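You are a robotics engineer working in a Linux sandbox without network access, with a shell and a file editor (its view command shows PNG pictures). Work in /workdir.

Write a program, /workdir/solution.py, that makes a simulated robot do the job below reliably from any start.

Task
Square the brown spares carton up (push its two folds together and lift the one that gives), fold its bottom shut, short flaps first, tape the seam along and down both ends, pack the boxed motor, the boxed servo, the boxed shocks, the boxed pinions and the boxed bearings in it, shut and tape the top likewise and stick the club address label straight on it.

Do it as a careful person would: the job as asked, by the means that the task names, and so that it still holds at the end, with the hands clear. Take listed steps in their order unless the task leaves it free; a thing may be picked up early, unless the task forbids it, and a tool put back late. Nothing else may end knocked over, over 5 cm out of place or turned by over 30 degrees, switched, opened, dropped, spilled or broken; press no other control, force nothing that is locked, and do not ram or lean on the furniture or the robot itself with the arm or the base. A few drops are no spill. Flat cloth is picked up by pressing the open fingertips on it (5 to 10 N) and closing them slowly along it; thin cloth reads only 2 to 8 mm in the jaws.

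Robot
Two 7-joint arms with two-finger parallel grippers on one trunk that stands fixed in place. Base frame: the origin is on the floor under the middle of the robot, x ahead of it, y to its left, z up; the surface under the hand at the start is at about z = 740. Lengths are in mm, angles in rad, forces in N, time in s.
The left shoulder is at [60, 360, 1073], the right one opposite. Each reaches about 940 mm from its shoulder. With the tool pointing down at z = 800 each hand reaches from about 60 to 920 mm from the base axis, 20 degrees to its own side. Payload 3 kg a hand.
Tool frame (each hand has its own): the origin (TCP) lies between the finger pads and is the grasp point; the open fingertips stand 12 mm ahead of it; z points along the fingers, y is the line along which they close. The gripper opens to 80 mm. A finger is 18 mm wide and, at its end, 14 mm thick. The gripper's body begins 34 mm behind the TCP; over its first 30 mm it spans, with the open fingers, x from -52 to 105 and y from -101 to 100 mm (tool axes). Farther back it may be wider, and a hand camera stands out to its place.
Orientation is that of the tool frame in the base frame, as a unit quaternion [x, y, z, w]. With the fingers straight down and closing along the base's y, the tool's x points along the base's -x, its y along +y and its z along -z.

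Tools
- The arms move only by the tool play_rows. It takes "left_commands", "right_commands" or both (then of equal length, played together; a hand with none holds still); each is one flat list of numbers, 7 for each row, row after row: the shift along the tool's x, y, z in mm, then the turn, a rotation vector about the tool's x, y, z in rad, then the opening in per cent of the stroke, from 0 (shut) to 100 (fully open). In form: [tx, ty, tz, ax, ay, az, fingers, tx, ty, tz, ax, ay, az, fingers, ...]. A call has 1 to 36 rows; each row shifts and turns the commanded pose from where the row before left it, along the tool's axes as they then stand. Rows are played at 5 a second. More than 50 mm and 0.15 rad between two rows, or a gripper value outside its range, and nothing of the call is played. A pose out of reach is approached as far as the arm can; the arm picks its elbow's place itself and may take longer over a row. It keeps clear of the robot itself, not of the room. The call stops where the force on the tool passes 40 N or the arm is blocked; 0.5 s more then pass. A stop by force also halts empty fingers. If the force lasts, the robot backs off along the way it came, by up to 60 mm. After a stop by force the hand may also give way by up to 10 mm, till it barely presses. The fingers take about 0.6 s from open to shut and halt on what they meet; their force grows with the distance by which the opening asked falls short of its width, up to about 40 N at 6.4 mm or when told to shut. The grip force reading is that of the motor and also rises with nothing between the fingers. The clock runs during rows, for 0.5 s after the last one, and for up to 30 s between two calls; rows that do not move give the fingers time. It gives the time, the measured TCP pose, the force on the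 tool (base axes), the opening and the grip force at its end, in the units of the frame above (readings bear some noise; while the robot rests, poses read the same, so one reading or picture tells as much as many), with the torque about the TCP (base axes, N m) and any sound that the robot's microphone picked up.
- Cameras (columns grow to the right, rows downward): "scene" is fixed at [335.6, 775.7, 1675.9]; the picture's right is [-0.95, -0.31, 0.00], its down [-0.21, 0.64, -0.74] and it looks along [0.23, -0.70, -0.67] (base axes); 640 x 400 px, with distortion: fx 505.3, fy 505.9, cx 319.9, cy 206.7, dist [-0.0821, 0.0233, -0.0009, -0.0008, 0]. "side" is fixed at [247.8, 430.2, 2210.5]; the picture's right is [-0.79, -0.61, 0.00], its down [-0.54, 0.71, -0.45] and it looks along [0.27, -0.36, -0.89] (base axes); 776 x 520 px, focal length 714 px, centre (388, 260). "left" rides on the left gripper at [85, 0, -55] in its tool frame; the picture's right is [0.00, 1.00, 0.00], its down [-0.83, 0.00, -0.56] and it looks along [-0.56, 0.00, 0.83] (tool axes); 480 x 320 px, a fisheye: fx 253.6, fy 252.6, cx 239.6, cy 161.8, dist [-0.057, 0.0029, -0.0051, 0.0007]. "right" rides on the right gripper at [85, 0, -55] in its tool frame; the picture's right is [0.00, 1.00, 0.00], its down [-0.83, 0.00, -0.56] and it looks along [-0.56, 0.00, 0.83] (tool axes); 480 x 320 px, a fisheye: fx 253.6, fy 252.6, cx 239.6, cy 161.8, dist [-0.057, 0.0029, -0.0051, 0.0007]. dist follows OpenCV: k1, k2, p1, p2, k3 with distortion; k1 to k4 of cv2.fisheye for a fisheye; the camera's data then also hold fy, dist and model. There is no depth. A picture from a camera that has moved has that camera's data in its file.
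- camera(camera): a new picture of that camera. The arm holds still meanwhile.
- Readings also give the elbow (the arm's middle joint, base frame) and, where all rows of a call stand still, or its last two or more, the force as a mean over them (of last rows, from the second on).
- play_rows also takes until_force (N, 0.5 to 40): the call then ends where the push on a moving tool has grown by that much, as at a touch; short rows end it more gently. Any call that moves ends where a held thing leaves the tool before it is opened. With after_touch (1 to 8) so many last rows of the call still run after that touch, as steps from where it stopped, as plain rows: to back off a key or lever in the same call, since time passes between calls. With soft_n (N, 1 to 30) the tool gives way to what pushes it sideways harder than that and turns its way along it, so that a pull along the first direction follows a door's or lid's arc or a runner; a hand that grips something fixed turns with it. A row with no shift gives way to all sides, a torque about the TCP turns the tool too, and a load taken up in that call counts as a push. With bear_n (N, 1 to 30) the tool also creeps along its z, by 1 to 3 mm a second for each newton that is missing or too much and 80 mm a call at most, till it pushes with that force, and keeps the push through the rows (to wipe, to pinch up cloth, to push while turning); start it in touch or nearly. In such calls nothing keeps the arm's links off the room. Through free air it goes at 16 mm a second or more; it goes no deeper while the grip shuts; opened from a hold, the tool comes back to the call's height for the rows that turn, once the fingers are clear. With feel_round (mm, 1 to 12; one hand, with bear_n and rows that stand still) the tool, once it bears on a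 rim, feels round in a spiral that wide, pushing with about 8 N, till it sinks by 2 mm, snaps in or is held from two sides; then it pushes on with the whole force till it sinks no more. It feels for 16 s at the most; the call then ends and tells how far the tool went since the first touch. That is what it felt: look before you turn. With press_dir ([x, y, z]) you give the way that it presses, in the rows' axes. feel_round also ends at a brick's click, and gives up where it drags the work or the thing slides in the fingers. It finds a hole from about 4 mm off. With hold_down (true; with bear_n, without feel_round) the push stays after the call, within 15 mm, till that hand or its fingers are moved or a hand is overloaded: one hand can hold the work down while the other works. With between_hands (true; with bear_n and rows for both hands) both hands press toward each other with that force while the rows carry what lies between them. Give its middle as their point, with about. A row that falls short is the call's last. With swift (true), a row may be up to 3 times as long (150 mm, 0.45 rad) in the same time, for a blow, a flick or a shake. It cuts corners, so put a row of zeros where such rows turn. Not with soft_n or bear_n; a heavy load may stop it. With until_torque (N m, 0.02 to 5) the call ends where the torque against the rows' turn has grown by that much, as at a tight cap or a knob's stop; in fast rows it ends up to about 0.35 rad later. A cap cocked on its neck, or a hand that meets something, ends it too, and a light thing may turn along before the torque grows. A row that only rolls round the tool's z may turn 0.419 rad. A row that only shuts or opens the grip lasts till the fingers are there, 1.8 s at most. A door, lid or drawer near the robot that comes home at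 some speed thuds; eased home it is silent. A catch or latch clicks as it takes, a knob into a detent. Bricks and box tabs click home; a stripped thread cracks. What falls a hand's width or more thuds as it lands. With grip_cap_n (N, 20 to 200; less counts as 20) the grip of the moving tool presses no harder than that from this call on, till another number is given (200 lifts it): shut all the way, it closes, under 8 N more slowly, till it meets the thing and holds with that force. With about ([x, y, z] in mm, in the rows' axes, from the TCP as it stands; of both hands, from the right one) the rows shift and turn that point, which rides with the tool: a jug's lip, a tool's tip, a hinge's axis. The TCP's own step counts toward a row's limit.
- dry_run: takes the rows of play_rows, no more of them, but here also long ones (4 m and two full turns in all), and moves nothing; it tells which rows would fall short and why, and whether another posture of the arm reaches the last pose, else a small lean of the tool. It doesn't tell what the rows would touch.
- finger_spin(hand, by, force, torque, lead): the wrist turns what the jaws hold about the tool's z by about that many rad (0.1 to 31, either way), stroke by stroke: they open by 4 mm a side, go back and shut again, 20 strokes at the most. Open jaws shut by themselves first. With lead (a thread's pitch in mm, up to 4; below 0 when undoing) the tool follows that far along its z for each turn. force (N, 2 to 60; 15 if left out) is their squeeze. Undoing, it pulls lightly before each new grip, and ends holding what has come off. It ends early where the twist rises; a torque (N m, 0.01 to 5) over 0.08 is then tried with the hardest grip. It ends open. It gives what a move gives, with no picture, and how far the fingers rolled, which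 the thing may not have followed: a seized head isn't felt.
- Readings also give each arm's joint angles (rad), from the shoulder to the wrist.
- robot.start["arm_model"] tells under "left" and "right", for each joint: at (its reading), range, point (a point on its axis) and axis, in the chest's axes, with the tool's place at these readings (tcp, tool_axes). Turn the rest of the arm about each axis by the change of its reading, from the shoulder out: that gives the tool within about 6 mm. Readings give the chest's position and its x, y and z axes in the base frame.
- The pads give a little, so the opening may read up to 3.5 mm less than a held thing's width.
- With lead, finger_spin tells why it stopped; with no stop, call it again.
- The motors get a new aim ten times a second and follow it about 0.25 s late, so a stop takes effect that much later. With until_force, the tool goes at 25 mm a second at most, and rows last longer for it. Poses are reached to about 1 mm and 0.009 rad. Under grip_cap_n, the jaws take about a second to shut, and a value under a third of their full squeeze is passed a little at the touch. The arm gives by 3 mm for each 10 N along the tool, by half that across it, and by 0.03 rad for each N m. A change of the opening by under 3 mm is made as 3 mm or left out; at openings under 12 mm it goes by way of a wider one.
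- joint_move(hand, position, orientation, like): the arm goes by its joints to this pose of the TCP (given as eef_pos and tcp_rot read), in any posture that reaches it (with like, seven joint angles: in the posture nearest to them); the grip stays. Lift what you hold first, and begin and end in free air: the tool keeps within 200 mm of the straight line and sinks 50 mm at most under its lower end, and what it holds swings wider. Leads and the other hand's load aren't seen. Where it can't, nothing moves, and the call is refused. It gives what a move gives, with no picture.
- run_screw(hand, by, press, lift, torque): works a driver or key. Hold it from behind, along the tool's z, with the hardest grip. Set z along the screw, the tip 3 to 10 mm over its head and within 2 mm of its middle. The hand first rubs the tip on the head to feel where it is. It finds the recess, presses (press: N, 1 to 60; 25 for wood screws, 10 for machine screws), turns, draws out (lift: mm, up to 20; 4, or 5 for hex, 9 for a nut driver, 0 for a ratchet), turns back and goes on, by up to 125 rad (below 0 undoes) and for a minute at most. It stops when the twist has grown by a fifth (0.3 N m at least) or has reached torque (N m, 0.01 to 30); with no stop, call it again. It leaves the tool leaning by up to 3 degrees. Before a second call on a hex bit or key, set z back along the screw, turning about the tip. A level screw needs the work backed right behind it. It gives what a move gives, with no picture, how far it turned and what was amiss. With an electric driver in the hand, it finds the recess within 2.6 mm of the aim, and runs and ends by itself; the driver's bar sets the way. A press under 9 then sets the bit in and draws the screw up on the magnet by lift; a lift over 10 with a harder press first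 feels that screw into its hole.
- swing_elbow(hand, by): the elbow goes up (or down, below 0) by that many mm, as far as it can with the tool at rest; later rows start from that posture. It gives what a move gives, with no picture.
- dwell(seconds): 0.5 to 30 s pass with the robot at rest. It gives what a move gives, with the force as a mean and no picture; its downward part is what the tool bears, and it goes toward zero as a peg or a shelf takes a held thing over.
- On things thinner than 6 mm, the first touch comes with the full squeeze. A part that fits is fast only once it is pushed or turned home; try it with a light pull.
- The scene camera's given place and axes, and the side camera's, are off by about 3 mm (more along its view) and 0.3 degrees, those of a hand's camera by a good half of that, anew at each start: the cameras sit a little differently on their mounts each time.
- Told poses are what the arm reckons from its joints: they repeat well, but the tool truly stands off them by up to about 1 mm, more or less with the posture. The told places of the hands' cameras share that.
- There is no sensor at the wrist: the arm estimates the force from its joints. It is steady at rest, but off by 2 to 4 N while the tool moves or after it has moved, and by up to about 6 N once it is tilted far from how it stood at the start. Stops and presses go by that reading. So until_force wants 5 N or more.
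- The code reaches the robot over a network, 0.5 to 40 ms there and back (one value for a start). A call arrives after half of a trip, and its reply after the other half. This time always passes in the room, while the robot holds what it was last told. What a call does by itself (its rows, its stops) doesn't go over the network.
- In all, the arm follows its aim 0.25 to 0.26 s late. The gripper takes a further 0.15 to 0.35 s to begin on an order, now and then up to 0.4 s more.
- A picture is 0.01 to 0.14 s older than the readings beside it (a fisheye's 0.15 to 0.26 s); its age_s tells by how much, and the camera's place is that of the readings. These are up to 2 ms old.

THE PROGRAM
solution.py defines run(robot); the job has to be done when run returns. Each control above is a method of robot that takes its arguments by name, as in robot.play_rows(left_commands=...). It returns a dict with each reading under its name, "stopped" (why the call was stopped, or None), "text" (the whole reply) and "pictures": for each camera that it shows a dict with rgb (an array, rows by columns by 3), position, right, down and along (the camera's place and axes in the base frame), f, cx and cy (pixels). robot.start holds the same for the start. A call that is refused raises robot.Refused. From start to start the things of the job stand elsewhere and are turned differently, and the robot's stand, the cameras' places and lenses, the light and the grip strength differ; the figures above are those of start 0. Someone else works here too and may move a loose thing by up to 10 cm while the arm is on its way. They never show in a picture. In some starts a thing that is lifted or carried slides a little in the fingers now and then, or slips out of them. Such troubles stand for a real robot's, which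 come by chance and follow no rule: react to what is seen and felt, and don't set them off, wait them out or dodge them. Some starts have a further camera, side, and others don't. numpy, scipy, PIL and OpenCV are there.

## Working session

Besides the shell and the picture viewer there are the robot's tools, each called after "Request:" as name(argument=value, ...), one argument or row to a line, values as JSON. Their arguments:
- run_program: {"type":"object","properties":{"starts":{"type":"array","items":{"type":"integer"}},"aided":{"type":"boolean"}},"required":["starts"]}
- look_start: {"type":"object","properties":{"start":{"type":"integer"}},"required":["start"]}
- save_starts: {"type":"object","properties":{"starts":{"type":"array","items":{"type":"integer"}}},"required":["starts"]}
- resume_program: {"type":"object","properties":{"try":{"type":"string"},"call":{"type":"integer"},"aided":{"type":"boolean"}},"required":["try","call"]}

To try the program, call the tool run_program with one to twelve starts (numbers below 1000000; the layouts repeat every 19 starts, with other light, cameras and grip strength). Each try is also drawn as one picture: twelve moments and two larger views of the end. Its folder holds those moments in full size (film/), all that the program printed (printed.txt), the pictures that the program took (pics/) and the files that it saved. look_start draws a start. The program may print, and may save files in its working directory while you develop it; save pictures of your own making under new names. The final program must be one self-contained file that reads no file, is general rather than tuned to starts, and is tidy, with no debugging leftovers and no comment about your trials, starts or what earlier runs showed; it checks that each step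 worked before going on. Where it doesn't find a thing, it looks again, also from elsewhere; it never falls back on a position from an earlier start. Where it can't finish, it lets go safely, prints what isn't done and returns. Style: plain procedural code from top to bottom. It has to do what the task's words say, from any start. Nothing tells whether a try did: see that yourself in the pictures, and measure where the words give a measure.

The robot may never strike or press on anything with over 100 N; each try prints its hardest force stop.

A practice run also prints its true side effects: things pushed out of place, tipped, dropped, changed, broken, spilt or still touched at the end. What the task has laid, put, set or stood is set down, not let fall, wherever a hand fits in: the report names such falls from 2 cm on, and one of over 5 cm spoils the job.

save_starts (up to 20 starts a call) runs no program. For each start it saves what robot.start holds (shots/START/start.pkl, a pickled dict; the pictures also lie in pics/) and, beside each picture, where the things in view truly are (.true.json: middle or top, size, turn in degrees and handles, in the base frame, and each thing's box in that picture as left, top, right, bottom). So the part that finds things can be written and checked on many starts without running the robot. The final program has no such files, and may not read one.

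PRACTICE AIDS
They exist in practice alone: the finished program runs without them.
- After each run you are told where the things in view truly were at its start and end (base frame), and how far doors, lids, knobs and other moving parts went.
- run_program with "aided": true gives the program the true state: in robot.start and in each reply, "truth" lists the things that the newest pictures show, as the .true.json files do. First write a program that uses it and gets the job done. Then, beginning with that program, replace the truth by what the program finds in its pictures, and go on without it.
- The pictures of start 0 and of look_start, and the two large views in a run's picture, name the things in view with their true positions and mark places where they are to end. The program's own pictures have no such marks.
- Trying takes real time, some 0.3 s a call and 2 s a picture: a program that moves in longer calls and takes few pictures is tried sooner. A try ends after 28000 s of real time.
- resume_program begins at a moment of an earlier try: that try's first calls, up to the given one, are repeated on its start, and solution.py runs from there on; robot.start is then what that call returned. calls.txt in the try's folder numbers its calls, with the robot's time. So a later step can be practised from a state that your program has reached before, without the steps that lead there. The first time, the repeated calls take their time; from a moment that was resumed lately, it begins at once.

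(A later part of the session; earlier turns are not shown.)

```bash
cd /workdir && cat steps.py
```

```text
# Working the carton

def pusher(hinge, out, lean, reach, up):
    """Fingertips `reach` outside a hinge and `up` above it, the hand leaning outward."""
    R = tool(-Z * cos(lean) - out * sin(lean), out)
    return at(hinge + reach * out + up * Z, R, [0, 0, 12])


def on_flap(hinge, out, lean, angle, radius, face=1):
    """Fingertips on a flap that is folded inward by `angle`; face 1 is its outside, -1 its inside."""
    if face > 0 and angle + lean < 0:
        # The flap leans out farther than the fingers do, so its edge rests against their sides.
        past = FLAP - radius
        return pusher(hinge, out, lean, -FLAP * sin(angle) - past * sin(lean) + 11 * cos(lean),
                      FLAP * cos(angle) - past * cos(lean) - 11 * sin(lean))
    off = face * (2 + 9 * abs(cos(angle + lean)))
    return pusher(hinge, out, lean, -radius * sin(angle) + off * cos(angle), radius * cos(angle) + off * sin(angle))


def both(make, outs, rows, **options):
    return move(*[[make(out, *row) for row in rows] for out in outs], **options)


def around(top, left, right):
    """Both hands high on their own sides of the carton, at these headings from it."""
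    travel(pusher(top, heading(left), 12, 230, 190), pusher(top, heading(right), 12, 230, 190))


def by_the_ends(top, swing):
    """Both hands high beside the carton's ends. With its elbow swung out, the right arm passes the left hand."""
    around(top, 135, -45)
    posture('right', aim('right'), [0.2 - swing / 2, 0.55, swing - 0.1, 1.3, 0.2 - swing / 2, 1.5, -2.2])


def pinch(across):
    return (force('left') - force('right')) @ across


def squeeze(left, right, across, speed):
    """Close both hands on the carton along a line, and make sure that they feel it between them."""
    free = pinch(across)
    move(left, right, speed=speed)
    if pinch(across) - free < 8:
        raise Missed('the carton is not between the hands')


def reach_down(hand, p, R):
    if go(hand, (p, R), speed=25, until_force=12):
        raise Missed('something is under the fingers')


def drag(hand, p, R, shift, press):
    """Set shut fingers on a thing, press and slide it along the table."""
    reach_down(hand, p + 28 * Z, R)
    if not go(hand, (p - 10 * Z, R), speed=8, until_force=6):
        raise Missed('the fingers have not met what they are to slide')
    go(hand, [shifted(hand, -press * Z), shifted(hand, shift - press * Z)], speed=40)
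    go(hand, shifted(hand, 20 * Z), speed=50)


def slide_flat(centre, turn, goal):
    """Press on the flat carton with both hands, slide it to the goal and turn it there."""
    poses = lambda shift, share, up: [pusher(centre + (goal - centre) * shift, heading(SIDE[hand] * 90 + turn * (share - 0.5)), 12, 75, up)
                                      for hand in HANDS]
    S['grip'].update(left=20, right=20)
    travel(*poses(0, 0, 200))
    move(*poses(0, 0, 20), speed=150)
    move(*poses(0, 0, -3), speed=30)
    move(*zip(*[poses(1, share, -3) for share in np.linspace(0, 1, 9)]), speed=70, spin=0.4)
    move(*poses(1, 1, 15), speed=40)


def square_up(centre, u, higher):
    """Push the folds together and lift the one toward u, which gives; bend the tube past square, since it springs back."""
    base = (centre - 70 * u) * [1, 1, 0] + TABLE * Z
    corner = [-9, 0, 12]

    def stay(t):
        lean = np.interp(t, [40, 75], [2, 24])
        inward = np.interp(t, [10, 16, 35, 70, 82, 90, 100], [9, 6, 1, -3, -3, -18, -45])
        return at(base + (inward - 100) * u + (1.5 + 16 * sin(lean)) * Z, tool(-Z * cos(lean) + u * sin(lean), -u), corner)

    def give(t, up=0):
        inward = np.interp(t, [10, 16, 35, 80], [9, 6, 2, 0])
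        sink = np.interp(t, [0, 30, 70, 81, 98, 112, 130], [-0.5, 0, 3, 11, 11, 5, 3])
        fold = base + 100 * u + (4.5 + higher) * Z + (140 - sink) * (cos(t) * u + sin(t) * Z)
        return at(fold - inward * u + up * Z, tool(-Z * cos(10) - u * sin(10), u), corner)

    beside = lambda up: [(p + side * 16 * u + up * Z, R) for side, (p, R) in ((-1, stay(2)), (1, give(2)))]
    bend = lambda angles, speed: move([stay(t) for t in angles], [give(t) for t in angles], speed=speed)
    S['grip'].update(left=48, right=48)
    around(base + 100 * Z, 90, -90)
    move(*beside(90))
    move(*beside(0), speed=100)
    free = pinch(-u)
    squeeze(stay(2), give(2), -u, 15)
    bend(range(2, 37, 2), 20)
    if pinch(-u) - free > 26:
        bend(range(36, 1, -2), 30)
        move(*beside(0), speed=30)
        raise Missed('the carton has tilted instead of opening')
    bend(range(36, 101, 2), 45)
    move(left=[shifted('left', 60 * Z - 20 * u), shifted('left', 120 * Z - 120 * u)], speed=120)
    move(right=[give(t) for t in range(100, 133, 2)], speed=60)
    wait(20)
    move(right=[give(t) for t in range(132, 119, -2)], speed=60)
    move(right=[give(t, 0.3 * (120 - t)) for t in range(120, 89, -2)], speed=40)
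    move(right=shifted('right', 40 * Z), speed=60)


def roll_over(middle, across, half, end, rolls, tilts, lifts):
    """Squeeze the carton between both hands, `across` leading to the left one. Lift it, roll it about that line and set it straight."""
    def poses(share, inward, up):
        line = unit(across + (Y - across) * share)
        x = rot(line, np.interp(share, [0, 1], rolls)) @ Z
        tilt = np.interp(share, np.linspace(0, 1, len(tilts)), tilts)
        centre = middle + (end - middle) * share + up * Z + 12 * sin(tilt) * x
        reach = half - inward + 12 * cos(tilt) + 9 * abs(sin(tilt))
        return [(centre + SIDE[hand] * reach * line, tool(-SIDE[hand] * line * cos(tilt) - x * sin(tilt), x)) for hand in HANDS]

    S['grip'].update(left=50, right=50)
    travel(*poses(0, -55, 190))
    move(*poses(0, -31, 0), speed=130)
    squeeze(*poses(0, 5, 0), across, 30)
    move(*poses(0, 5, lifts[0]), speed=50)
    move(*zip(*[poses(share, 5, np.interp(share, [0, 0.3, 0.6, 1], lifts)) for share in np.linspace(0, 1, 19)]), speed=80, spin=0.5)
    move(*poses(1, 5, 0), speed=25)
    move(*poses(1, -20, 0), speed=50)
    move(*poses(1, -65, 90))


def turn_carton(top, a, end):
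    """Pinch the far long flap and draw the standing carton round till its seam points ahead."""
    by = np.degrees(np.arctan2(a[1], -a[0]))

    def grip(share, up):
        along = rot(Z, by * share) @ a
        return top + (end - top) * share + 72 * np.cross(along, Z) + (54 + up) * Z, tool(-Z, along)

    S['grip'].update(left=40)
    travel(left=grip(0, 60))
    move(left=grip(0, 0), speed=100)
    jaws(left=0)
    if width('left') < 1:
        raise Missed('no flap is in the fingers')
    move(left=[grip(share, 1) for share in np.linspace(0, 1, 13)], speed=80, spin=0.5)
    jaws(left=40)
    move(left=grip(1, 60))


def spread(rim, out, half, opening, most, seconds):
    """Bend two opposite flaps outward, the left hand's one toward `out`."""
    outs, inner = (out, -out), 28 if half < 80 else 16
    free = lambda o, reach, up: pusher(rim + half * o, o, inner if reach < 0 else 15, reach, up)
    flap = lambda o, angle: on_flap(rim + half * o, o, np.interp(angle, [-70, -15], [10, inner]), angle, 55, -1)
    S['grip'].update(left=opening, right=opening)
    travel(*[free(o, -25, 100) for o in outs])
    both(free, outs, [(-25, 50)], speed=80)
    both(flap, outs, [(t,) for t in range(-15, -most - 1, -10)], speed=60)
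    wait(seconds)
    both(flap, outs, [(t,) for t in range(10 - most, -24, 10)], speed=80)
    both(free, outs, [(5, 110)], speed=120)


def spread_short(top, a):
    by_the_ends(top, 0.8)
    spread(top - 4 * Z, -a, 102, 60, 85, 8)
    lift_hands()
    by_the_ends(top, 0)


def fold_short(top, a):
    """Fold both short flaps well past level, since they spring back."""
    outs = (-a, a)
    free = lambda o, reach, up: pusher(top + 102 * o - 4 * Z, o, 3 if reach else 18, reach, up)
    flap = lambda o, angle: on_flap(top + 102 * o - 4 * Z, o, np.interp(angle, [-70, 0, 70, 100, 150], [3, 8, 22, 22, 17]), angle,
                                    np.interp(angle, [0, 70, 130], [52, 42, 36]))
    S['grip'].update(left=60, right=60)
    by_the_ends(top, 0.8)
    travel(*[free(o, 86, 95) for o in outs])
    both(free, outs, [(86, 6)], speed=100)
    both(flap, outs, [(t,) for t in range(-70, 91, 10)], speed=60)
    both(flap, outs, [(t,) for t in range(90, 151, 10)], speed=40)
    wait(12)
    both(flap, outs, [(t,) for t in range(150, 49, -10)], speed=50)
    both(free, outs, [(0, 110)], speed=120)
    by_the_ends(top, 0)


def fold_long(top, b, loaded):
    """Flaps that are spread wide are scooped up from below; that would lift the empty carton, whose flaps get a level push."""
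    outs, lean = (b, -b), 30 if loaded else 12
    free = lambda o, reach, up: pusher(top + 72 * o, o, lean, reach, up)
    flap = lambda o, angle: on_flap(top + 72 * o, o, np.interp(angle, [0, 60], [lean, 35]), angle, 43)
    S['grip'].update(left=80, right=80)
    travel(*[free(o, 100 if loaded else 78, 110) for o in outs])
    if loaded:
        both(free, outs, [(95, -25)], speed=100)
        both(flap, outs, [(t,) for t in range(-88, 0, 8)], speed=60)
    else:
        both(free, outs, [(78, 32)], speed=100)
        both(free, outs, [(30, 38)], speed=60)
    both(flap, outs, [(t,) for t in range(0, 93, 4)], speed=50)
    wait(10)
    both(flap, outs, [(t,) for t in range(90, 19, -10)], speed=60)
    both(free, outs, [(20, 110)], speed=120)


# Taping. The gun's x runs from its handle to its nose, and its z is up as it lies on the table.

GUN_GRIP = np.array([-35.0, -18.0, 2.0]), tool([-sin(15), 0, -cos(15)], -X)
ROLLER = np.array([141.5, -51.0, 0.0])


def gun_pose(point, a, lean):
    """The hand's pose that has the roller's middle at a point and the handle leaning back against a."""
    gx, gy = a * sin(lean) - Z * cos(lean), a * cos(lean) + Z * sin(lean)
    G = np.column_stack([gx, gy, np.cross(gx, gy)])
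    return point + G @ (GUN_GRIP[0] - S['slid'] * X - ROLLER), G @ GUN_GRIP[1]


def gun_raised(centre, yaw, share):
    """The hand's pose with the gun turned that share of the way to upright, its nose drawn back along the table."""
    nose, flat = np.array([141.5, -51.0, -27.0]), rot(Z, yaw)
    upright = gun_pose(Z, X, 0)[1] @ GUN_GRIP[1].T
    G = between((Z, flat), (Z, upright), share)[1]
    spot = np.array([*centre[:2], 767.0]) + flat @ (nose + 3 * X) + [-330 * share, 80 * share, 12 * np.hypot(*G[2, :2]) + min(30 * share, 1.5)]
    return spot + G @ (GUN_GRIP[0] - S['slid'] * X - nose), G @ GUN_GRIP[1]


def gun_carried(centre):
    return gun_pose(np.array([centre[0] - 90, centre[1] + 70, 830]), X, 0)


def gun_has_slid():
    """Note and tell how far the gun has slid through the fingers, by how much of its handle the camera misses."""
    view, = photos('right')
    p, R = pose('right')
    handle = p + (block(range(-115, -60, 5), (-22, -14), (11,)) - GUN_GRIP[0]) @ GUN_GRIP[1] @ R.T
    missing = (sample(view, 'red', handle.reshape(-1, 2, 3)) < 0.5).all(1).sum()
    S['slid'] = 35 + 5 * missing if missing else 0
    return S['slid']


def take_gun(centre, yaw):
    """Grip the handle hard against the roll, and stand the gun on its nose so that its weight cannot twist it in the jaws."""
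    S['slid'] = 0
    p, R = gun_raised(centre, yaw, 0)
    behind = p - 13 * heading(yaw)
    S['grip'].update(right=44)
    travel(right=(behind + 200 * Z, R))
    move(right=(behind + 45 * Z, R), speed=150)
    reach_down('right', behind, R)
    move(right=(p, R), speed=40)
    grasp('right', 17, 30, lambda: put_gun(centre, yaw))
    move(right=[gun_raised(centre, yaw, share) for share in np.linspace(0, 0.6, 13)], speed=100, spin=0.4)
    move(right=gun_carried(centre), speed=150)


def put_gun(centre, yaw):
    """Take the gun back round the side of the carton and lay it down."""
    with suppress(Short):
        move(right=shifted('right', min(0, S['carton'][0][1] - 140 - aim('right')[0][1]) * Y), speed=150)
    for _ in range(2):
        gun_has_slid()
        travel(right=gun_carried(centre))
    move(right=gun_raised(centre, yaw, 0.6), speed=120)
    move(right=[gun_raised(centre, yaw, share) for share in np.linspace(0.6, 0, 13)], speed=100, spin=0.4)
    let_go('right', 44)
    move(right=shifted('right', -8 * heading(yaw)), speed=60)
    move(right=shifted('right', 200 * Z))


def hang_gun(centre, facing):
    """Lift the gun by its handle's end, so that it swings in the jaws and hangs. Tip its nose ahead and lay it down hub up."""
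    (p, R), nose, upright = aim('right'), centre + [30, -18, -29], tool(-Z, facing * X)
    raised = lambda angle: (nose + rot(Y, angle) @ [-285, 0, 29], rot(Y, -np.interp(angle, [35, 80], [0, 52])) @ upright)
    out = (p - [60, -360, 0]) * [1, 1, 0]
    high = p * [1, 1, 0] + 1140 * Z - out * max(0, 1 - 735 / norm(out))
    move(right=[(high, R), (high + (nose - high) * Y, R)], speed=110)
    travel(right=(nose + [-70, 0, 400], upright), speed=150)
    S['read'] = S['robot'].swing_elbow(hand='right', by=300)
    move(right=[(raised(80)[0] + 40 * Z, raised(80)[1]), raised(80)], speed=100, spin=0.5)
    move(right=[raised(angle) for angle in range(75, 34, -5)] + [(centre + [-135, -18, 0], upright)], speed=80, spin=0.5)
    let_go('right', 44)
    move(right=shifted('right', 200 * Z))


def rips(target):
    """Step the roller on, and tell whether a length of tape was heard to come off the roll."""
    S['heard'] = []
    move(right=target, speed=40)
    return 'rip' in S['heard']


def along_wall(wall, start, end, press):
    """Press the roller on an end wall until the tape takes, and roll on until two more lengths of it have come off."""
    press = next((press + 1.5 * k for k in range(9) if rips(wall(start + 3 * (-1) ** k, press + 1.5 * k))), None)
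    if press is None:
        raise Missed('the tape does not take on an end wall')
    lengths = 0
    for depth in np.linspace(start, end, 12)[1:]:
        lengths += rips(wall(depth, press + 1.2 + abs(depth - start) / 25))
        if lengths == 2:
            break
    if not lengths:
        raise Missed('the tape does not follow the roller')
    return depth, press


def hold_shut(top, a):
    """Press both long flaps down at the near end; the fingers close as they sink, so as not to jam on steep flaps."""
    across = lambda up: pusher(top - 78 * a, -a, 20, 0, up)
    S['grip'].update(left=80)
    travel(left=across(100))
    free = force('left')[2]
    for opening, up in ((80, 46), (64, 35), (52, 21), (52, -3)):
        S['grip'].update(left=opening)
        move(left=across(up), speed=50)
    if force('left')[2] - free < 5:
        raise Missed('the flaps are not under the hand')


def tape(top, a):
    """Roll the tape up the far wall, along the seam and down the near wall, while the left hand holds the flaps down."""
    b, face = np.cross(Z, a), top + 2 * Z
    roller = lambda along, up, lean: gun_pose(face + along * a + up * Z, a, lean)
    far = lambda depth, press: roller(116 - press, -depth, -42)
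    near = lambda depth, press: roller(press - 116, -depth, 75)
    beside = lambda reach, up: pusher(top + 58 * b, b, 40, reach, up)
    p, R = roller(136, -30, -30)
    travel(right=(p - 140 * b, R))
    if gun_has_slid():
        raise Missed('the tape gun has slid in the fingers')
    move(right=[(p, R), far(45, -9)], speed=110)
    _, press = along_wall(far, 44, 2, -1.5)
    move(right=far(6, press + 2.5), speed=20)
    S['heard'] = []
    move(right=[roller(104 + 14 * cos(t), 14 * sin(t), t * 0.52 - 42) for t in range(0, 91, 15)] + [roller(92, 16, 5)], speed=60)
    free, up = force('right')[2], 14.0
    for _ in range(8):
        move(right=roller(90, up, 5), speed=20)
        push = force('right')[2] - free
        up -= np.clip((9 - push) / 2.4, -3, 2.5)
        if push > 5:
            break
    move(right=roller(25, up, 5), speed=40)
    move(left=shifted('left', 25 * Z), speed=60)
    move(left=shifted('left', 50 * Z + 120 * b - 20 * a))
    S['grip'].update(left=60)
    travel(left=beside(30, 60))
    move(left=[beside(0, 25), beside(0, -1)], speed=40)
    move(right=roller(-98, up, 5), speed=40)
    if 'snap' in S['heard']:
        raise Missed('the tape has torn')
    radius = up + 3.5
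    move(right=[roller(-104 - radius * sin(t), radius * cos(t), 5 + t * 0.77) for t in range(0, 91, 15)], speed=80)
    depth, press = along_wall(near, 7, 51, 17 - radius)
    move(right=near(depth, press - 7), speed=40)
    move(right=[roller(press - 122, -60, 50), roller(press - 119, -60, 45)], speed=60)
    move(right=[roller(press - 119, -60, 35), roller(press - 119, -39, 38)], speed=25)
    move(right=[roller(-145, -40, 38), roller(-150, -20, 20)], speed=120)
    move(left=shifted('left', 25 * Z), speed=60)
    move(left=shifted('left', 60 * Z + 100 * b))


# Labelling. As on the carton's instruction sheet, the label lies lengthwise and to one side of the seam.

LABEL_ASIDE = 28


def by_label(middle, along, depth, up):
    """The fingertips so far in from the label's free end, the hand sloping down toward it."""
    return at(middle + (depth - 57) * along + up * Z, tool(along * cos(45) - Z * sin(45), np.cross(Z, along)), [0, 0, 12])


def peel_label(middle, along):
    """Pinch the end of the label that stands out over its feeder and peel it off."""
    tips = lambda depth, up: by_label(middle, along, depth, up)
    S['grip'].update(left=32)
    travel(left=tips(-40, 150))
    move(left=[tips(-25, -3), tips(21, -3)], speed=80)
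    # The glue takes hold of the lower finger at the first touch, so the pinch goes on after a stop by force.
    with suppress(Missed):
        move(left=tips(23, 12), speed=10)
    with suppress(Missed):
        jaws(left=0)
    move(left=[tips(23, 21), tips(18, 43), tips(12, 80)], speed=30)
    move(left=tips(-20, 180), speed=80)


def stick_label(top, yaw):
    """Set the label's far edge down, lower it flat, hold it with the other hand while letting go, and dab it down."""
    a, b = heading(yaw), heading(yaw + 90)
    spot = top + LABEL_ASIDE * b + 2.5 * Z
    R = tool(a * cos(45) - Z * sin(45), b)
    held = lambda angle, up: at(spot + 57 * a + 94 * (Z * sin(angle) - a * cos(angle)) + up * Z, R, [0, 0, 12])
    press = lambda along, up: pusher(spot + along * a, a, 28, 0, up + 4)
    S['grip'].update(right=40)
    travel(left=held(56, 60), speed=120)
    move(left=[held(angle, 0) for angle in np.linspace(56, 9, 13)], speed=30)
    travel(right=pusher(spot + 120 * a - 120 * b, heading(yaw - 45), 15, 0, 120))
    travel(right=press(44, 40))
    move(right=press(44, -3), speed=30)
    S['grip'].update(left=14)
    move(left=shifted('left', 5 * Z + 4 * a), speed=10)
    jaws(left=14)
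    move(left=shifted('left', 5 * Z - 40 * a), speed=20)
    move(left=shifted('left', 60 * Z - 80 * a), speed=80)
    for along in (22, 0, -22, -44):
        move(right=[shifted('right', 12 * Z), press(along, 9)], speed=80)
        move(right=press(along, -4), speed=30)
    move(right=press(-44, 60), speed=60)
```

```bash
cd /workdir && cat plan.py
```

```text
# Looking round, and recovering

def resting(hand):
    return np.array([480, S['work'][1] + SIDE[hand] * 290, 1080])


def rest():
    """Both hands up, open and back on their own sides, with the elbows in an easy posture."""
    lift_hands()
    S['grip'].update(left=80, right=80)
    poses = [(resting(hand), tool(-Z, heading(SIDE[hand] * 135))) for hand in HANDS]
    with suppress(Short):
        travel(*poses)
    for hand, (p, R) in zip(HANDS, poses):
        if abs(S['read'][hand + '_joint angles'][2]) > 0.7 or norm(aim(hand)[0] - p) > 10:
            posture(hand, (p, R), [0, -0.2, 0, 2.3, 0, 0.9, -0.8])


def draw_back():
    """Get the hands clear after a miss, and set down what they still hold."""
    with suppress(Missed):
        retrace()
    if not holding():
        S['held'] = None
        jaws(*[S['grip'][hand] or 50 for hand in HANDS])
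    with suppress(Short):
        move(*[shifted(hand, 10 * Z - 20 * aim(hand)[1][:, 2]) for hand in HANDS], speed=60)
    lift_hands()
    if holding():
        S['held'][3]()
    rest()


def attempt(act, *arguments):
    """Tell whether something went through without a miss."""
    with suppress(Missed):
        act(*arguments)
        return True
    for _ in range(4):
        with suppress(Missed):
            draw_back()
            return False
    raise Failed('the hands do not get clear')


def photos_from(left=None, right=None):
    """Pictures from these poses of the hands, or from as near to them as the arms get."""
    if not attempt(travel, left, right):
        with suppress(Short):
            travel(left, right)
    return photos(*[hand for hand, target in zip(HANDS, (left, right)) if target])


def survey(shift=0):
    """Four pictures that cover the table; or four more, from a shifted place."""
    lift_hands(1080)
    S['grip'].update(left=80, right=80)
    S['survey'] = S['survey'] if shift else []
    for shots in ((((600, 230, 1280), (600, 80, TABLE), Y), ((600, -400, 1280), (600, -290, TABLE), -Y)),
                  (((480, 330, 1280), (540, 330, TABLE), -X), ((640, -170, 1230), (640, -70, TABLE), -Y))):
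        S['survey'] += photos_from(*[camera_pose(np.add(eye, shift * (X + 0.6 * Z)), target, top) for eye, target, top in shots])
    return S['survey']


def shows_table(points):
    """Behind which of these points some picture, old or new, shows bare table."""
    return np.max([sample(view, 'table', points) for view in S['views'] + S['survey']], axis=0) > 0.5


def find_on_table(name, find, least, *arguments):
    """Find a thing in the pictures of the table, taking new ones from elsewhere where it does not show well."""
    for shift in (-70, -140, None):
        centre, yaw, score, *side = find(S['survey'], *arguments)
        if score > (least if shift else 0.7 * least):
            return centre, yaw, *side
        if shift:
            survey(shift)
    raise Failed('the %s is not to be seen' % name)


def find_flat(views):
    return fit_carton(views, states(FLAT), (600, -150), 200, np.arange(-180, 180, 3.0))[:3]


def find_carton(candidates, near=None, yaw=None):
    """Look at the carton with both hands' cameras, and keep its pose and which of these states it is in."""
    near, yaw = S['carton'] if near is None else (near, yaw)
    lift_hands()
    S['grip'].update(left=80, right=80)
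    for higher, turn in ((0, 12), (50, 45), (-30, 90), (20, 90)):
        eye = np.array([min(near[0], 600), np.clip(near[1], -170, -40), max(1130, near[2] + 330) + higher])
        S['close'] = photos_from(*[camera_pose(eye + SIDE[hand] * 215 * Y, near - SIDE[hand] * 80 * Y, SIDE[hand] * Y) for hand in HANDS])
        top, turned, score, state = fit_carton(S['close'], candidates, near, 110, yaw + np.arange(-turn, turn + 1, 3.0))
        if score > 8:
            sure = norm((top - near)[:2]) < 45 and abs(turned - yaw) < turn
            near, yaw = top, turned
            if sure:
                S['carton'], S['state'] = (top, turned), state
                rest()
                return top, turned
    raise Failed('the carton does not look as it should')


# Carrying the boxes. To be packed, a box is taken across its length and near its top, as the hand does not fit into the carton.

TO_PACK = (0, 180), 4
TO_PARK = (0, 90, 180, 270), 10, 1.5
TO_ROBOT = [80 * heading(way) for way in range(120, 241, 20)]


def inside(points, centre, yaw, half):
    """Which points lie over a turned rectangle."""
    return (abs(((points - centre) @ rot(Z, yaw))[..., :2]) < half).all(-1)


def clashes(p, R, opening, name, spare=0):
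    """How many points of the hand would be in something: a thing of the job, or where no picture shows bare table behind."""
    points = [block((-12, 0, 12), [s * (opening / 2 + d) for s in (-1, 1) for d in (4, 17)], (13, -10)),
              block((-27 - spare, 0, 27 + spare), np.linspace(-106 - spare, 106 + spare, 11), (-30, -70)),
              block((-55 - spare, 66, 88, 110 + spare), (-23 - spare, 0, 23 + spare), (-44,))]
    points = p + np.vstack(points) @ R.T
    solids = S['solids'] + [(top, yaw, np.array(BOXES[other][1:3]) / 2 + 2) for other, (top, yaw) in S['boxes'].items() if other != name]
    with_wrist = np.vstack([points, p - 200 * R[:, 2] + block((-150, -75, 0), (-50, 0, 50), (-55,))])
    known = sum((inside(with_wrist, top, yaw, half) & (with_wrist[:, 2] < top[2])).sum() for top, yaw, half in solids)
    return 5 * known + (~shows_table(points[None])).sum()


def strain(hand, p, R):
    """How far a pose lies outside what the arm does with ease, or under the other arm; 3 and more is out of reach."""
    wrist, raised = [(p - back * R[:, 2] - [60, SIDE[hand] * 360, 0])[:2] for back in (200, 400)]
    camera = np.degrees(np.arctan2(R[1, 0], R[0, 0]) - np.arctan2(wrist[1], wrist[0]))
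    crossing = min(SIDE[hand] * (S['work'][1] - p[1]), 720 - p[0])
    failed = sum(other == hand and (np.array(gap(tried, (p, R))) < (12, 0.3)).all() for other, tried in S['tried'])
    stretch = max(0, (340 - norm(wrist)) / 40, (max(norm(wrist), norm(raised)) - 770) / 8, (crossing - 20) / 20)
    return stretch + 3 * (abs(wrap(camera + SIDE[hand] * 45)) < 35) + 2 * failed


def grips(name, top, yaw, turns, deep, right_cost=0):
    """Ways to take a box, so deep under its top, the freest first: cost, hand, pose and opening."""
    found, p = [(99, None, None, None)], top - min(deep, BOXES[name][3] - 18) * Z
    for hand in HANDS:
        for turn in turns:
            opening = min(80, BOXES[name][1 if turn % 180 else 2] + 18)
            for tilt in (0, 14, -14, 28):
                R = tool(-Z * cos(tilt) + heading(yaw + turn) * sin(tilt), heading(yaw + turn))
                if strain(hand, p, R) < 3:
                    liking = abs(tilt) / 20 + np.hypot(p[0] - 60, p[1] - SIDE[hand] * 360) / 2000 + right_cost * (hand == 'right')
                    found.append((clashes(p, R, opening, name) + strain(hand, p, R) + liking, hand, (p, R), opening))
    return sorted(found, key=lambda grip: grip[0])


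def drags(name, top, shifts=TO_ROBOT):
    """Ways to slide a thing under two shut fingers, the freest first: cost, hand, pose and shift."""
    found = []
    for shift in shifts:
        lane = top + np.linspace(0.7, 1.4, 5)[:, None] * shift + np.linspace(-0.4, 0.4, 5)[:, None, None] * np.cross(Z, shift)
        blocked = (~bare(name, lane * [1, 1, 0] + TABLE * Z)).sum()
        for hand in HANDS:
            for lean in (14, 26, 36):
                for camera in range(0, 360, 15):
                    R = tool(-Z * cos(lean) - unit(shift) * sin(lean), heading(camera))
                    p, _ = at(top, R, [-9 * np.tanh(9 * R[2, 0]), -14 * np.tanh(9 * R[2, 1]), 12])
                    if strain(hand, p, R) < 3:
                        cost = sum(clashes(p + share * shift + 2 * Z, R, 0, name) for share in (0, 0.5, 1))
                        found.append((cost + blocked + strain(hand, p, R) + lean / 30, hand, (p, R), shift))
    if not found:
        raise Failed('the %s is out of reach' % name)
    return sorted(found, key=lambda way: way[0])


def easiest(*arguments):
    """The cost of the best way to take a box."""
    return grips(*arguments)[0][0]


def look_at_box(name, *wishes):
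    """Find a box anew from close by, with the hand that is likely to take it. Returns the hand that stands over it."""
    top, yaw = S['boxes'][name]
    way = grips(name, top, yaw, *wishes)[0]
    _, hand, (p, R), _ = way if way[1] else drags(name, top)[0]
    S['tried'].append((hand, (p, R)))
    S['grip'][hand] = 80
    travel(**{hand: (p - 235 * R[:, 2], R)})
    go(hand, (p - 170 * R[:, 2], R))
    S['tried'].pop()
    S['views'] += photos(hand)
    seen, turned, score = find_box(S['views'][-1:], name, top)
    if score < 0.6:
        rest()
        survey()
        seen, turned = find_on_table('boxed ' + name, find_box, 0.55, name)
    S['boxes'][name] = seen, turned
    if norm(seen - top) > 15:
        raise Missed('the box has moved')
    return hand if score >= 0.6 else None


def hover(looked, hand, p, R, opening):
    """Bring a hand over a pose at a box, after the one that has looked at it."""
    if hand != looked:
        rest()
    S['tried'].append((hand, (p, R)))
    S['grip'][hand] = opening
    if gap(aim(hand), (p - 170 * R[:, 2], R))[1] > 0.1 or hand != looked:
        travel(**{hand: (p - 235 * R[:, 2], R)})
    go(hand, [(p - 170 * R[:, 2], R), (p - 60 * R[:, 2], R)], speed=150)


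def slide(looked, hand, grip, shift):
    p, R = grip
    hover(looked, hand, p, R, 1)
    drag(hand, p, R, shift, 2.5)
    rest()


def pick(name, looked, *wishes):
    """Lift a box. Returns the hand, its axes in those of the box, and the height of its grasp."""
    top, yaw = S['boxes'][name]
    _, hand, (p, R), opening = grips(name, top, yaw, *wishes)[0]
    hover(looked, hand, p, R, opening)
    reach_down(hand, p, R)
    grasp(hand, BOXES[name][1] - 6, BOXES[name][2] + 6, lambda: put(hand, p, R))
    S['tried'].pop()
    go(hand, shifted(hand, 20 * Z), speed=50)
    go(hand, (np.array([*p[:2], 985]), R), speed=150)
    return hand, rot(Z, -yaw) @ R, p[2]


def put(hand, p, R):
    """Lower the held box to this pose and let go."""
    travel(**{hand: (np.array([*p[:2], 985]), R)}, speed=170)
    go(hand, (p + 25 * Z, R), speed=120)
    if not holding():
        raise Missed('the box has slipped out')
    go(hand, (p, R), speed=25, until_force=8)
    let_go(hand, min(80, max(20, width(hand)) + 9))
    go(hand, (np.array([*p[:2], 985]), R), speed=150)


def in_the_way(points, margin):
    return np.any([inside(points, centre, yaw, np.add(half, margin)) for centre, yaw, half in S['zones']], axis=0)


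def open_carton(centre, yaw):
    """The room that the carton takes with its flaps spread."""
    return [(centre * [1, 1, 0] + z * Z, yaw, half) for z, half in ((900, (165, 80)), (875, (110, 148)))]


def bare(name, grid):
    """Where on a grid the table is free for this box."""
    free = shows_table(grid)
    for other, (centre, yaw) in S['boxes'].items():
        spot = inside(grid, centre, yaw, np.array(BOXES[other][1:3]) / 2 + 8)
        free = free | spot if other == name else free & ~spot
    return free


def parking(name, hand, held, height):
    """The nearest bare spot out of the way where the box can be set down and later taken up again, and its yaw there."""
    top = S['boxes'][name][0]
    grid = plane(np.array([550, S['work'][1] + 100, TABLE]), 550, 10.0)
    room = 10 * cv2.distanceTransform(np.uint8(bare(name, grid)), cv2.DIST_L2, 5)
    spots = grid[(room > 48) & ~in_the_way(grid, 45) & (SIDE[hand] * (grid[..., 1] - S['work'][1]) > -100)] * [1, 1, 0] + top * Z
    ways = []
    for spot in spots[np.argsort(norm(spots - top, axis=1))][::3]:
        for yaw in range(0, 360, 45):
            p, R = np.array([*spot[:2], height]), rot(Z, yaw) @ held
            cost = strain(hand, p, R) + clashes(p, R, 80, name) + clashes(p, R, 80, name, 14)
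            if strain(hand, p, R) < 1 and (not ways or cost < ways[0][0]):
                ways = sorted(ways + [(cost + easiest(name, spot, yaw, *TO_PACK), spot, yaw)], key=lambda way: way[0])
        if ways and ways[0][0] < 0.65:
            break
    if not ways:
        raise Failed('there is no room to set the boxed %s aside' % name)
    return ways[0][1:]


def park(name):
    """Set a box aside, or first draw it out of a place that is too tight for a grip."""
    S['solids'] = S['fixtures']
    looked = look_at_box(name, *TO_PARK)
    top, yaw = S['boxes'][name]
    if easiest(name, top, yaw, *TO_PARK) > 4:
        cost, hand, grip, shift = drags(name, top)[0]
        if cost < easiest(name, top, yaw, *TO_PARK):
            slide(looked, hand, grip, shift)
            S['boxes'][name] = top + shift, yaw
            return
    hand, held, height = pick(name, looked, *TO_PARK)
    S['solids'] = S['fixtures'] + open_carton(S['work'], 0)
    spot, yaw = parking(name, hand, held, height)
    put(hand, np.array([*spot[:2], height]), rot(Z, yaw) @ held)
    S['boxes'][name] = spot, yaw
    S['parked'].append(name)
    if hand == 'right':
        rest()


def pack_box(name, across, level, deep):
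    """Put a box in the carton, or first set it where the hand has room to take it as it has to."""
    top, yaw = S['carton']
    S['solids'] = S['fixtures']
    looked = look_at_box(name, TO_PACK[0], deep)
    if easiest(name, *S['boxes'][name], TO_PACK[0], deep) > 2 + 5 * max(0, S['parked'].count(name) - 1):
        rest()
        park(name)
        raise Missed('the box had to be moved first')
    hand, held, height = pick(name, looked, TO_PACK[0], deep)
    R = tool(-Z, heading(yaw + SIDE[hand] * 90)) @ tool(-Z, held[:, 0]).T @ held
    p = top + across * heading(yaw + 90)
    p[2] = max(809 + 22 * R[2, 0], level + height - TABLE + 2)
    put(hand, p, R)


# The steps of the job

def lay_out():
    """Find everything, and choose the work place: to the left of the tape gun and in good reach of both hands."""
    survey()
    S['boxes'] = {name: find_on_table('boxed ' + name, find_box, 0.55, name) for name in BOXES}
    gun, turn, _ = find_on_table('tape gun', find_gun, 0.5)
    S['home'] = gun
    S['label'] = label, along = find_on_table('label', find_label, 0.5)
    S['carton'] = centre, yaw = find_on_table('carton', find_flat, 5)
    S['views'], S['survey'] = S['survey'], []
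    S['goal'] = goal = np.array([min(540, gun[0] - 125), gun[1] + 255, FLAT])
    S['work'] = work = np.array([558, np.clip(goal[1] + 70, -170, -70), 0])
    S['fixtures'] = [(label + 26 * heading(along) + 4 * Z, along, (64, 63)), (label + 4 * Z, along, (61, 42)), (gun + 26 * Z, turn, (158, 68))]
    S['zones'] = [(centre + (goal - centre) * share, yaw, (172, 123)) for share in np.linspace(0, 1, 6)]
    S['zones'] += [(goal, yaw + wrap(-90 - yaw) * share, (172, 123)) for share in np.linspace(0, 1, 10)]
    S['zones'] += [(goal + 70 * Y, 0, (115, 240)), (goal + 70 * Y, 0, (30, 290)), (work, 0, (110, 230)), (gun - 40 * X, turn, (160, 60))]
    rest()


def make_room():
    """Set aside the boxes that lie where the carton or the hands will be, or that could not be taken from beside the open carton."""
    for _ in range(20):
        S['solids'] = S['fixtures'] + open_carton(S['work'], 0)
        names = [name for name, (top, yaw) in S['boxes'].items()
                 if in_the_way(top, 36) or (name not in S['parked'] and easiest(name, top, yaw, *TO_PACK) > 0.65)]
        if not names:
            return
        S['solids'] = S['fixtures']
        attempt(park, min(names, key=lambda name: easiest(name, *S['boxes'][name], *TO_PARK)))
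    raise Failed('the boxes could not be cleared from the work place')


def lay_across():
    """Slide the flat carton until its folds lie to the left and to the right of the work place."""
    goal = S['goal']
    for _ in range(7):
        centre, yaw = find_carton(states(FLAT))
        turn = np.clip(wrap(-90 - yaw), -60, 60)
        if abs(turn) < 4 and norm(goal - centre) < 12:
            return
        if attempt(slide_flat, centre, turn, goal):
            S['carton'] = goal, yaw + turn
    raise Failed('the flat carton does not slide into place')


def square():
    """The fold only gives if the fingertips meet it at its crease, so each new attempt sets them a little higher or lower."""
    for higher in (0, 1, -1, 0.5, -0.5, 1.5):
        lay_across()
        centre, yaw = S['carton']
        if attempt(square_up, centre, heading(yaw), higher):
            S['carton'] = centre - 70 * heading(yaw) + (TUBE - FLAT) * Z, yaw
        find_carton(states(FLAT) + states(TUBE))
        if S['state'][0] == TUBE:
            return
    raise Failed('the carton does not stay square')


def stand_up():
    """Stand the tube on its top flaps, with the seam pointing ahead."""
    work = S['work']
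    for _ in range(7):
        top, yaw = S['carton']
        if S['state'][0] == TUBE:
            if attempt(roll_over, top - 74 * Z, -heading(yaw), 104, work + 861.5 * Z, (-30, 60), (25, 0), (30, 60, 50, 15)):
                S['carton'] = work + ON_FLAPS * Z, -90
        elif abs(yaw) < 6 and norm((top - work)[:2]) < 35:
            return
        elif attempt(turn_carton, top, -heading(yaw), work + ON_FLAPS * Z):
            S['carton'] = work + ON_FLAPS * Z, 0
        find_carton(states(TUBE) + states(ON_FLAPS, skews=(-6, 0, 6)))
    raise Failed('the carton does not stand bottom up')


def open_wide():
    """Bend the flaps out of the hands' way: the long ones, and for packing the short ones too."""
    for _ in range(6):
        (top, yaw), (rim, long, short, skew) = S['carton'], S['state']
        if long > (-60 if rim == UPRIGHT else -25):
            attempt(spread, top, heading(yaw + 90), 72, 80, *((125, 8) if rim == UPRIGHT else (95, 0.5)))
        elif rim == UPRIGHT and short > -30:
            attempt(spread_short, top, heading(yaw))
        else:
            return
        find_carton(states(rim, (-74, -46, -15), {-45, short}, (skew,)))
    raise Failed('the flaps do not stay open')


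def fold():
    """Fold the short flaps, and once they stay down, the long ones."""
    tucked = False
    for _ in range(7):
        (top, yaw), (rim, long, short, skew) = S['carton'], S['state']
        if tucked and long > 20:
            return
        if tucked and short == TUCKED:
            attempt(fold_long, top, heading(yaw + 90), rim == UPRIGHT)
            find_carton(states(rim, (-74, -46, -15, 15, 46), (TUCKED,)))
        else:
            tucked = attempt(fold_short, top, heading(yaw))
            find_carton(states(rim, (long,), (-45, 0, 45, TUCKED), {skew, 0}))
    raise Failed('the flaps do not stay folded')


def overlook_gun(centre, R):
    """Count the gun as bare table in the pictures, since the hand passes over it."""
    for view in S['views'] + S['survey']:
        for part in (block((-158, -20), (-32, -4), (-15, 15)), block((-24, 100), (-50, 66), (-29, 29)), block((90, 160), (-68, -10), (-29, 29))):
            cv2.fillConvexPoly(view['table'], cv2.convexHull(np.int32(project(view, centre + part @ R.T))), 1)


def slide_gun(centre, R, *shifts):
    """Slide the gun by the top of its roll; if it stands on edge, that tips it on its side."""
    slide('right', *drags('gun', centre + R @ [38, 8.5, 0] + (54 - 25 * abs(R[2, 2])) * Z, shifts)[0][1:])


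def fetch_gun(close_view):
    """Bring the gun back from where it has got to, or first tip it on its side or slide it to where its handle can be pinched."""
    survey().append(close_view)
    centre, yaw, lie = find_on_table('tape gun', find_gun, 0.4)
    G = rot(Z, yaw) @ lie
    rest()
    if lie is ON_EDGE:
        return slide_gun(centre, G, 90 * G[:, 2], -90 * G[:, 2])
    overlook_gun(centre, G)
    outline, ways = centre + block(range(-150, 151, 30), (-35, 35), (-29,)) @ rot(Z, yaw).T, []
    for shift in [0 * X] + [reach * heading(way) for reach in (50, 110) for way in range(0, 360, 20)]:
        swept = outline + np.array([shift / 2, shift])[:, None]
        blocked = (~bare('gun', swept) | inside(swept, *S['carton'], (104, 74))).sum() + 4 if shift.any() else 0
        for facing in (-1, 1):
            p, R = centre + shift + G @ [-135, -18, 0], tool(-Z, facing * G[2, 2] * heading(yaw))
            ways.append((clashes(p, R, 44, 'gun') + 5 * strain('right', p, R) + blocked + norm(p - S['home']) / 40, shift, p, R, facing))
    _, shift, p, R, facing = min(ways, key=lambda way: way[0])
    if shift.any():
        return slide_gun(centre, G, shift)
    hover('right', 'right', p, R, 44)
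    reach_down('right', p, R)
    bring_home = lambda: hang_gun(S['home'] + [-10, 36, 0], facing)
    grasp('right', 17, 30, bring_home)
    bring_home()


def gun_at_hand():
    """Tell whether the gun lies at its place, hub up and with room for the hand beside it. Else do something about that."""
    top, yaw = S['carton']
    S['solids'] = S['fixtures'][:2] + [(top + 55 * Z, yaw, (110, 80))]
    view, = photos_from(right=(S['home'] + [-75, 0, 240], DOWN))
    centre, turn, score, lie = find_gun([view])
    if score < 0.45 or lie is not HUB_UP or abs(turn) > 25 or norm(centre - S['home']) > 52:
        attempt(fetch_gun, view)
    elif (centre - S['home'])[1] < 30 and share(view, 'vivid', centre + rot(Z, turn) @ [-28, -112, 53], turn, 84, 44) > 0.03:
        overlook_gun(centre, rot(Z, turn))
        attempt(slide_gun, centre, rot(Z, turn), (S['home'] + 40 - centre) * Y)
    else:
        S['gun'] = centre, turn
        return True
    return False


def use_gun():
    top, yaw = S['carton']
    hold_shut(top, heading(yaw))
    take_gun(*S['gun'])
    tape(top, heading(yaw))


def check_gun():
    """Make sure that the gun is back at its place. The job can go on even if it is not."""
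    with suppress(Failed):
        for _ in range(12):
            if gun_at_hand():
                return rest()
            find_carton([S['state']])
    print('The tape gun is not back at its place.')
    rest()


def seal():
    for _ in range(30):
        (top, yaw), taped = S['carton'], False
        if abs(yaw) > 6 or norm((top - S['work'])[:2]) > 35:
            if attempt(roll_over, top - 34 * Z, heading(yaw + 90), 74, S['work'] + (top - 34) * Z, (0, 0), (25, 25), (0, 0, 0, 0)):
                S['carton'] = S['work'] + top * Z, 0
        elif gun_at_hand() and attempt(use_gun):
            taped = True
            attempt(put_gun, *S['gun'])
        top, yaw = find_carton(states(S['state'][0], (TAPED, 46), (TUCKED,)))
        if taped and max(share(view, 'tape', top + 3 * Z, yaw, 190, 30) for view in S['close']) > 0.8:
            return check_gun()
    raise Failed('the tape does not hold')


def turn_over():
    work = S['work']
    for _ in range(3):
        top, yaw = S['carton']
        if attempt(roll_over, top - 67 * Z, heading(yaw + 90), 74, work + 809.5 * Z, (-180, 0), (-18, 0, 25), (35, 85, 85, 25)):
            S['carton'] = work + UPRIGHT * Z, 0
        find_carton(states(ON_FLAPS, (TAPED,), (TUCKED,)) + states(UPRIGHT))
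        if S['state'][0] == UPRIGHT:
            return
    raise Failed('the carton does not stand top up')


def shows_in_carton(name):
    return max(share(view, BOXES[name][0], *S['carton'], 190, 130) for view in S['close'])


def pack():
    """Two piles in the middle of the carton, clear of where the short flaps swing in. A box that slips into it stays there."""
    S['fixtures'] = S['fixtures'] + open_carton(*S['carton'])
    for name, *place in (('motor', -38, 744, 2), ('servo', 16, 744, -1), ('shocks', 16, 770, 4), ('pinions', -38, 786, 4), ('bearings', 16, 794, 4)):
        before = shows_in_carton(name)
        for _ in range(14):
            placed = attempt(pack_box, name, *place)
            find_carton(states(UPRIGHT, (-72,), (-42,)))
            if shows_in_carton(name) - before > (0.005 if placed else 0.02):
                del S['boxes'][name]
                break
        else:
            raise Failed('the boxed %s is not packed' % name)


def fetch_label():
    middle, yaw = S['label']
    for depth, up in ((-60, 130), (-30, 170)):
        seen, turned, score = find_label(photos_from(by_label(middle, heading(yaw), depth, up)), middle, 100)
        if score > 0.45:
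            break
    else:
        raise Failed('the label is not on its feeder')
    S['label'] = seen, turned
    peel_label(seen, heading(turned))
    if share(photos('left')[0], 'paper', seen, turned, 90, 56) > 0.6:
        raise Missed('the label is still on its feeder')


def label():
    if not any(attempt(fetch_label) for _ in range(3)):
        raise Failed('the label does not come off its feeder')
    stick_label(*S['carton'])
    top, yaw = find_carton(states(UPRIGHT, (TAPED,), (TUCKED,)))
    if max(share(view, 'paper', top + LABEL_ASIDE * heading(yaw + 90), yaw, 100, 64) for view in S['close']) < 0.7:
        raise Failed('the label is not to be seen on the carton')


STEPS = [('find the things', lay_out), ('make room', make_room), ('square the carton up', square), ('stand it bottom up', stand_up),
         ('open the bottom flaps', open_wide), ('fold the bottom', fold), ('tape the bottom', seal), ('turn the carton over', turn_over),
         ('open the top flaps', open_wide), ('pack the boxes', pack), ('fold the top', fold), ('tape the top', seal), ('stick the label on', label)]


def run(robot):
    begin(robot)
    S.update(work=np.array([558, -100, 0]), parked=[], tried=[])
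    for k, (_, step) in enumerate(STEPS):
        try:
            step()
        except Exception as trouble:
            print('Stopped: %s. Not done: %s.' % (trouble, ', '.join(name for name, _ in STEPS[k:])))
            with suppress(Failed, robot.Refused):
                attempt(draw_back)
            return
```

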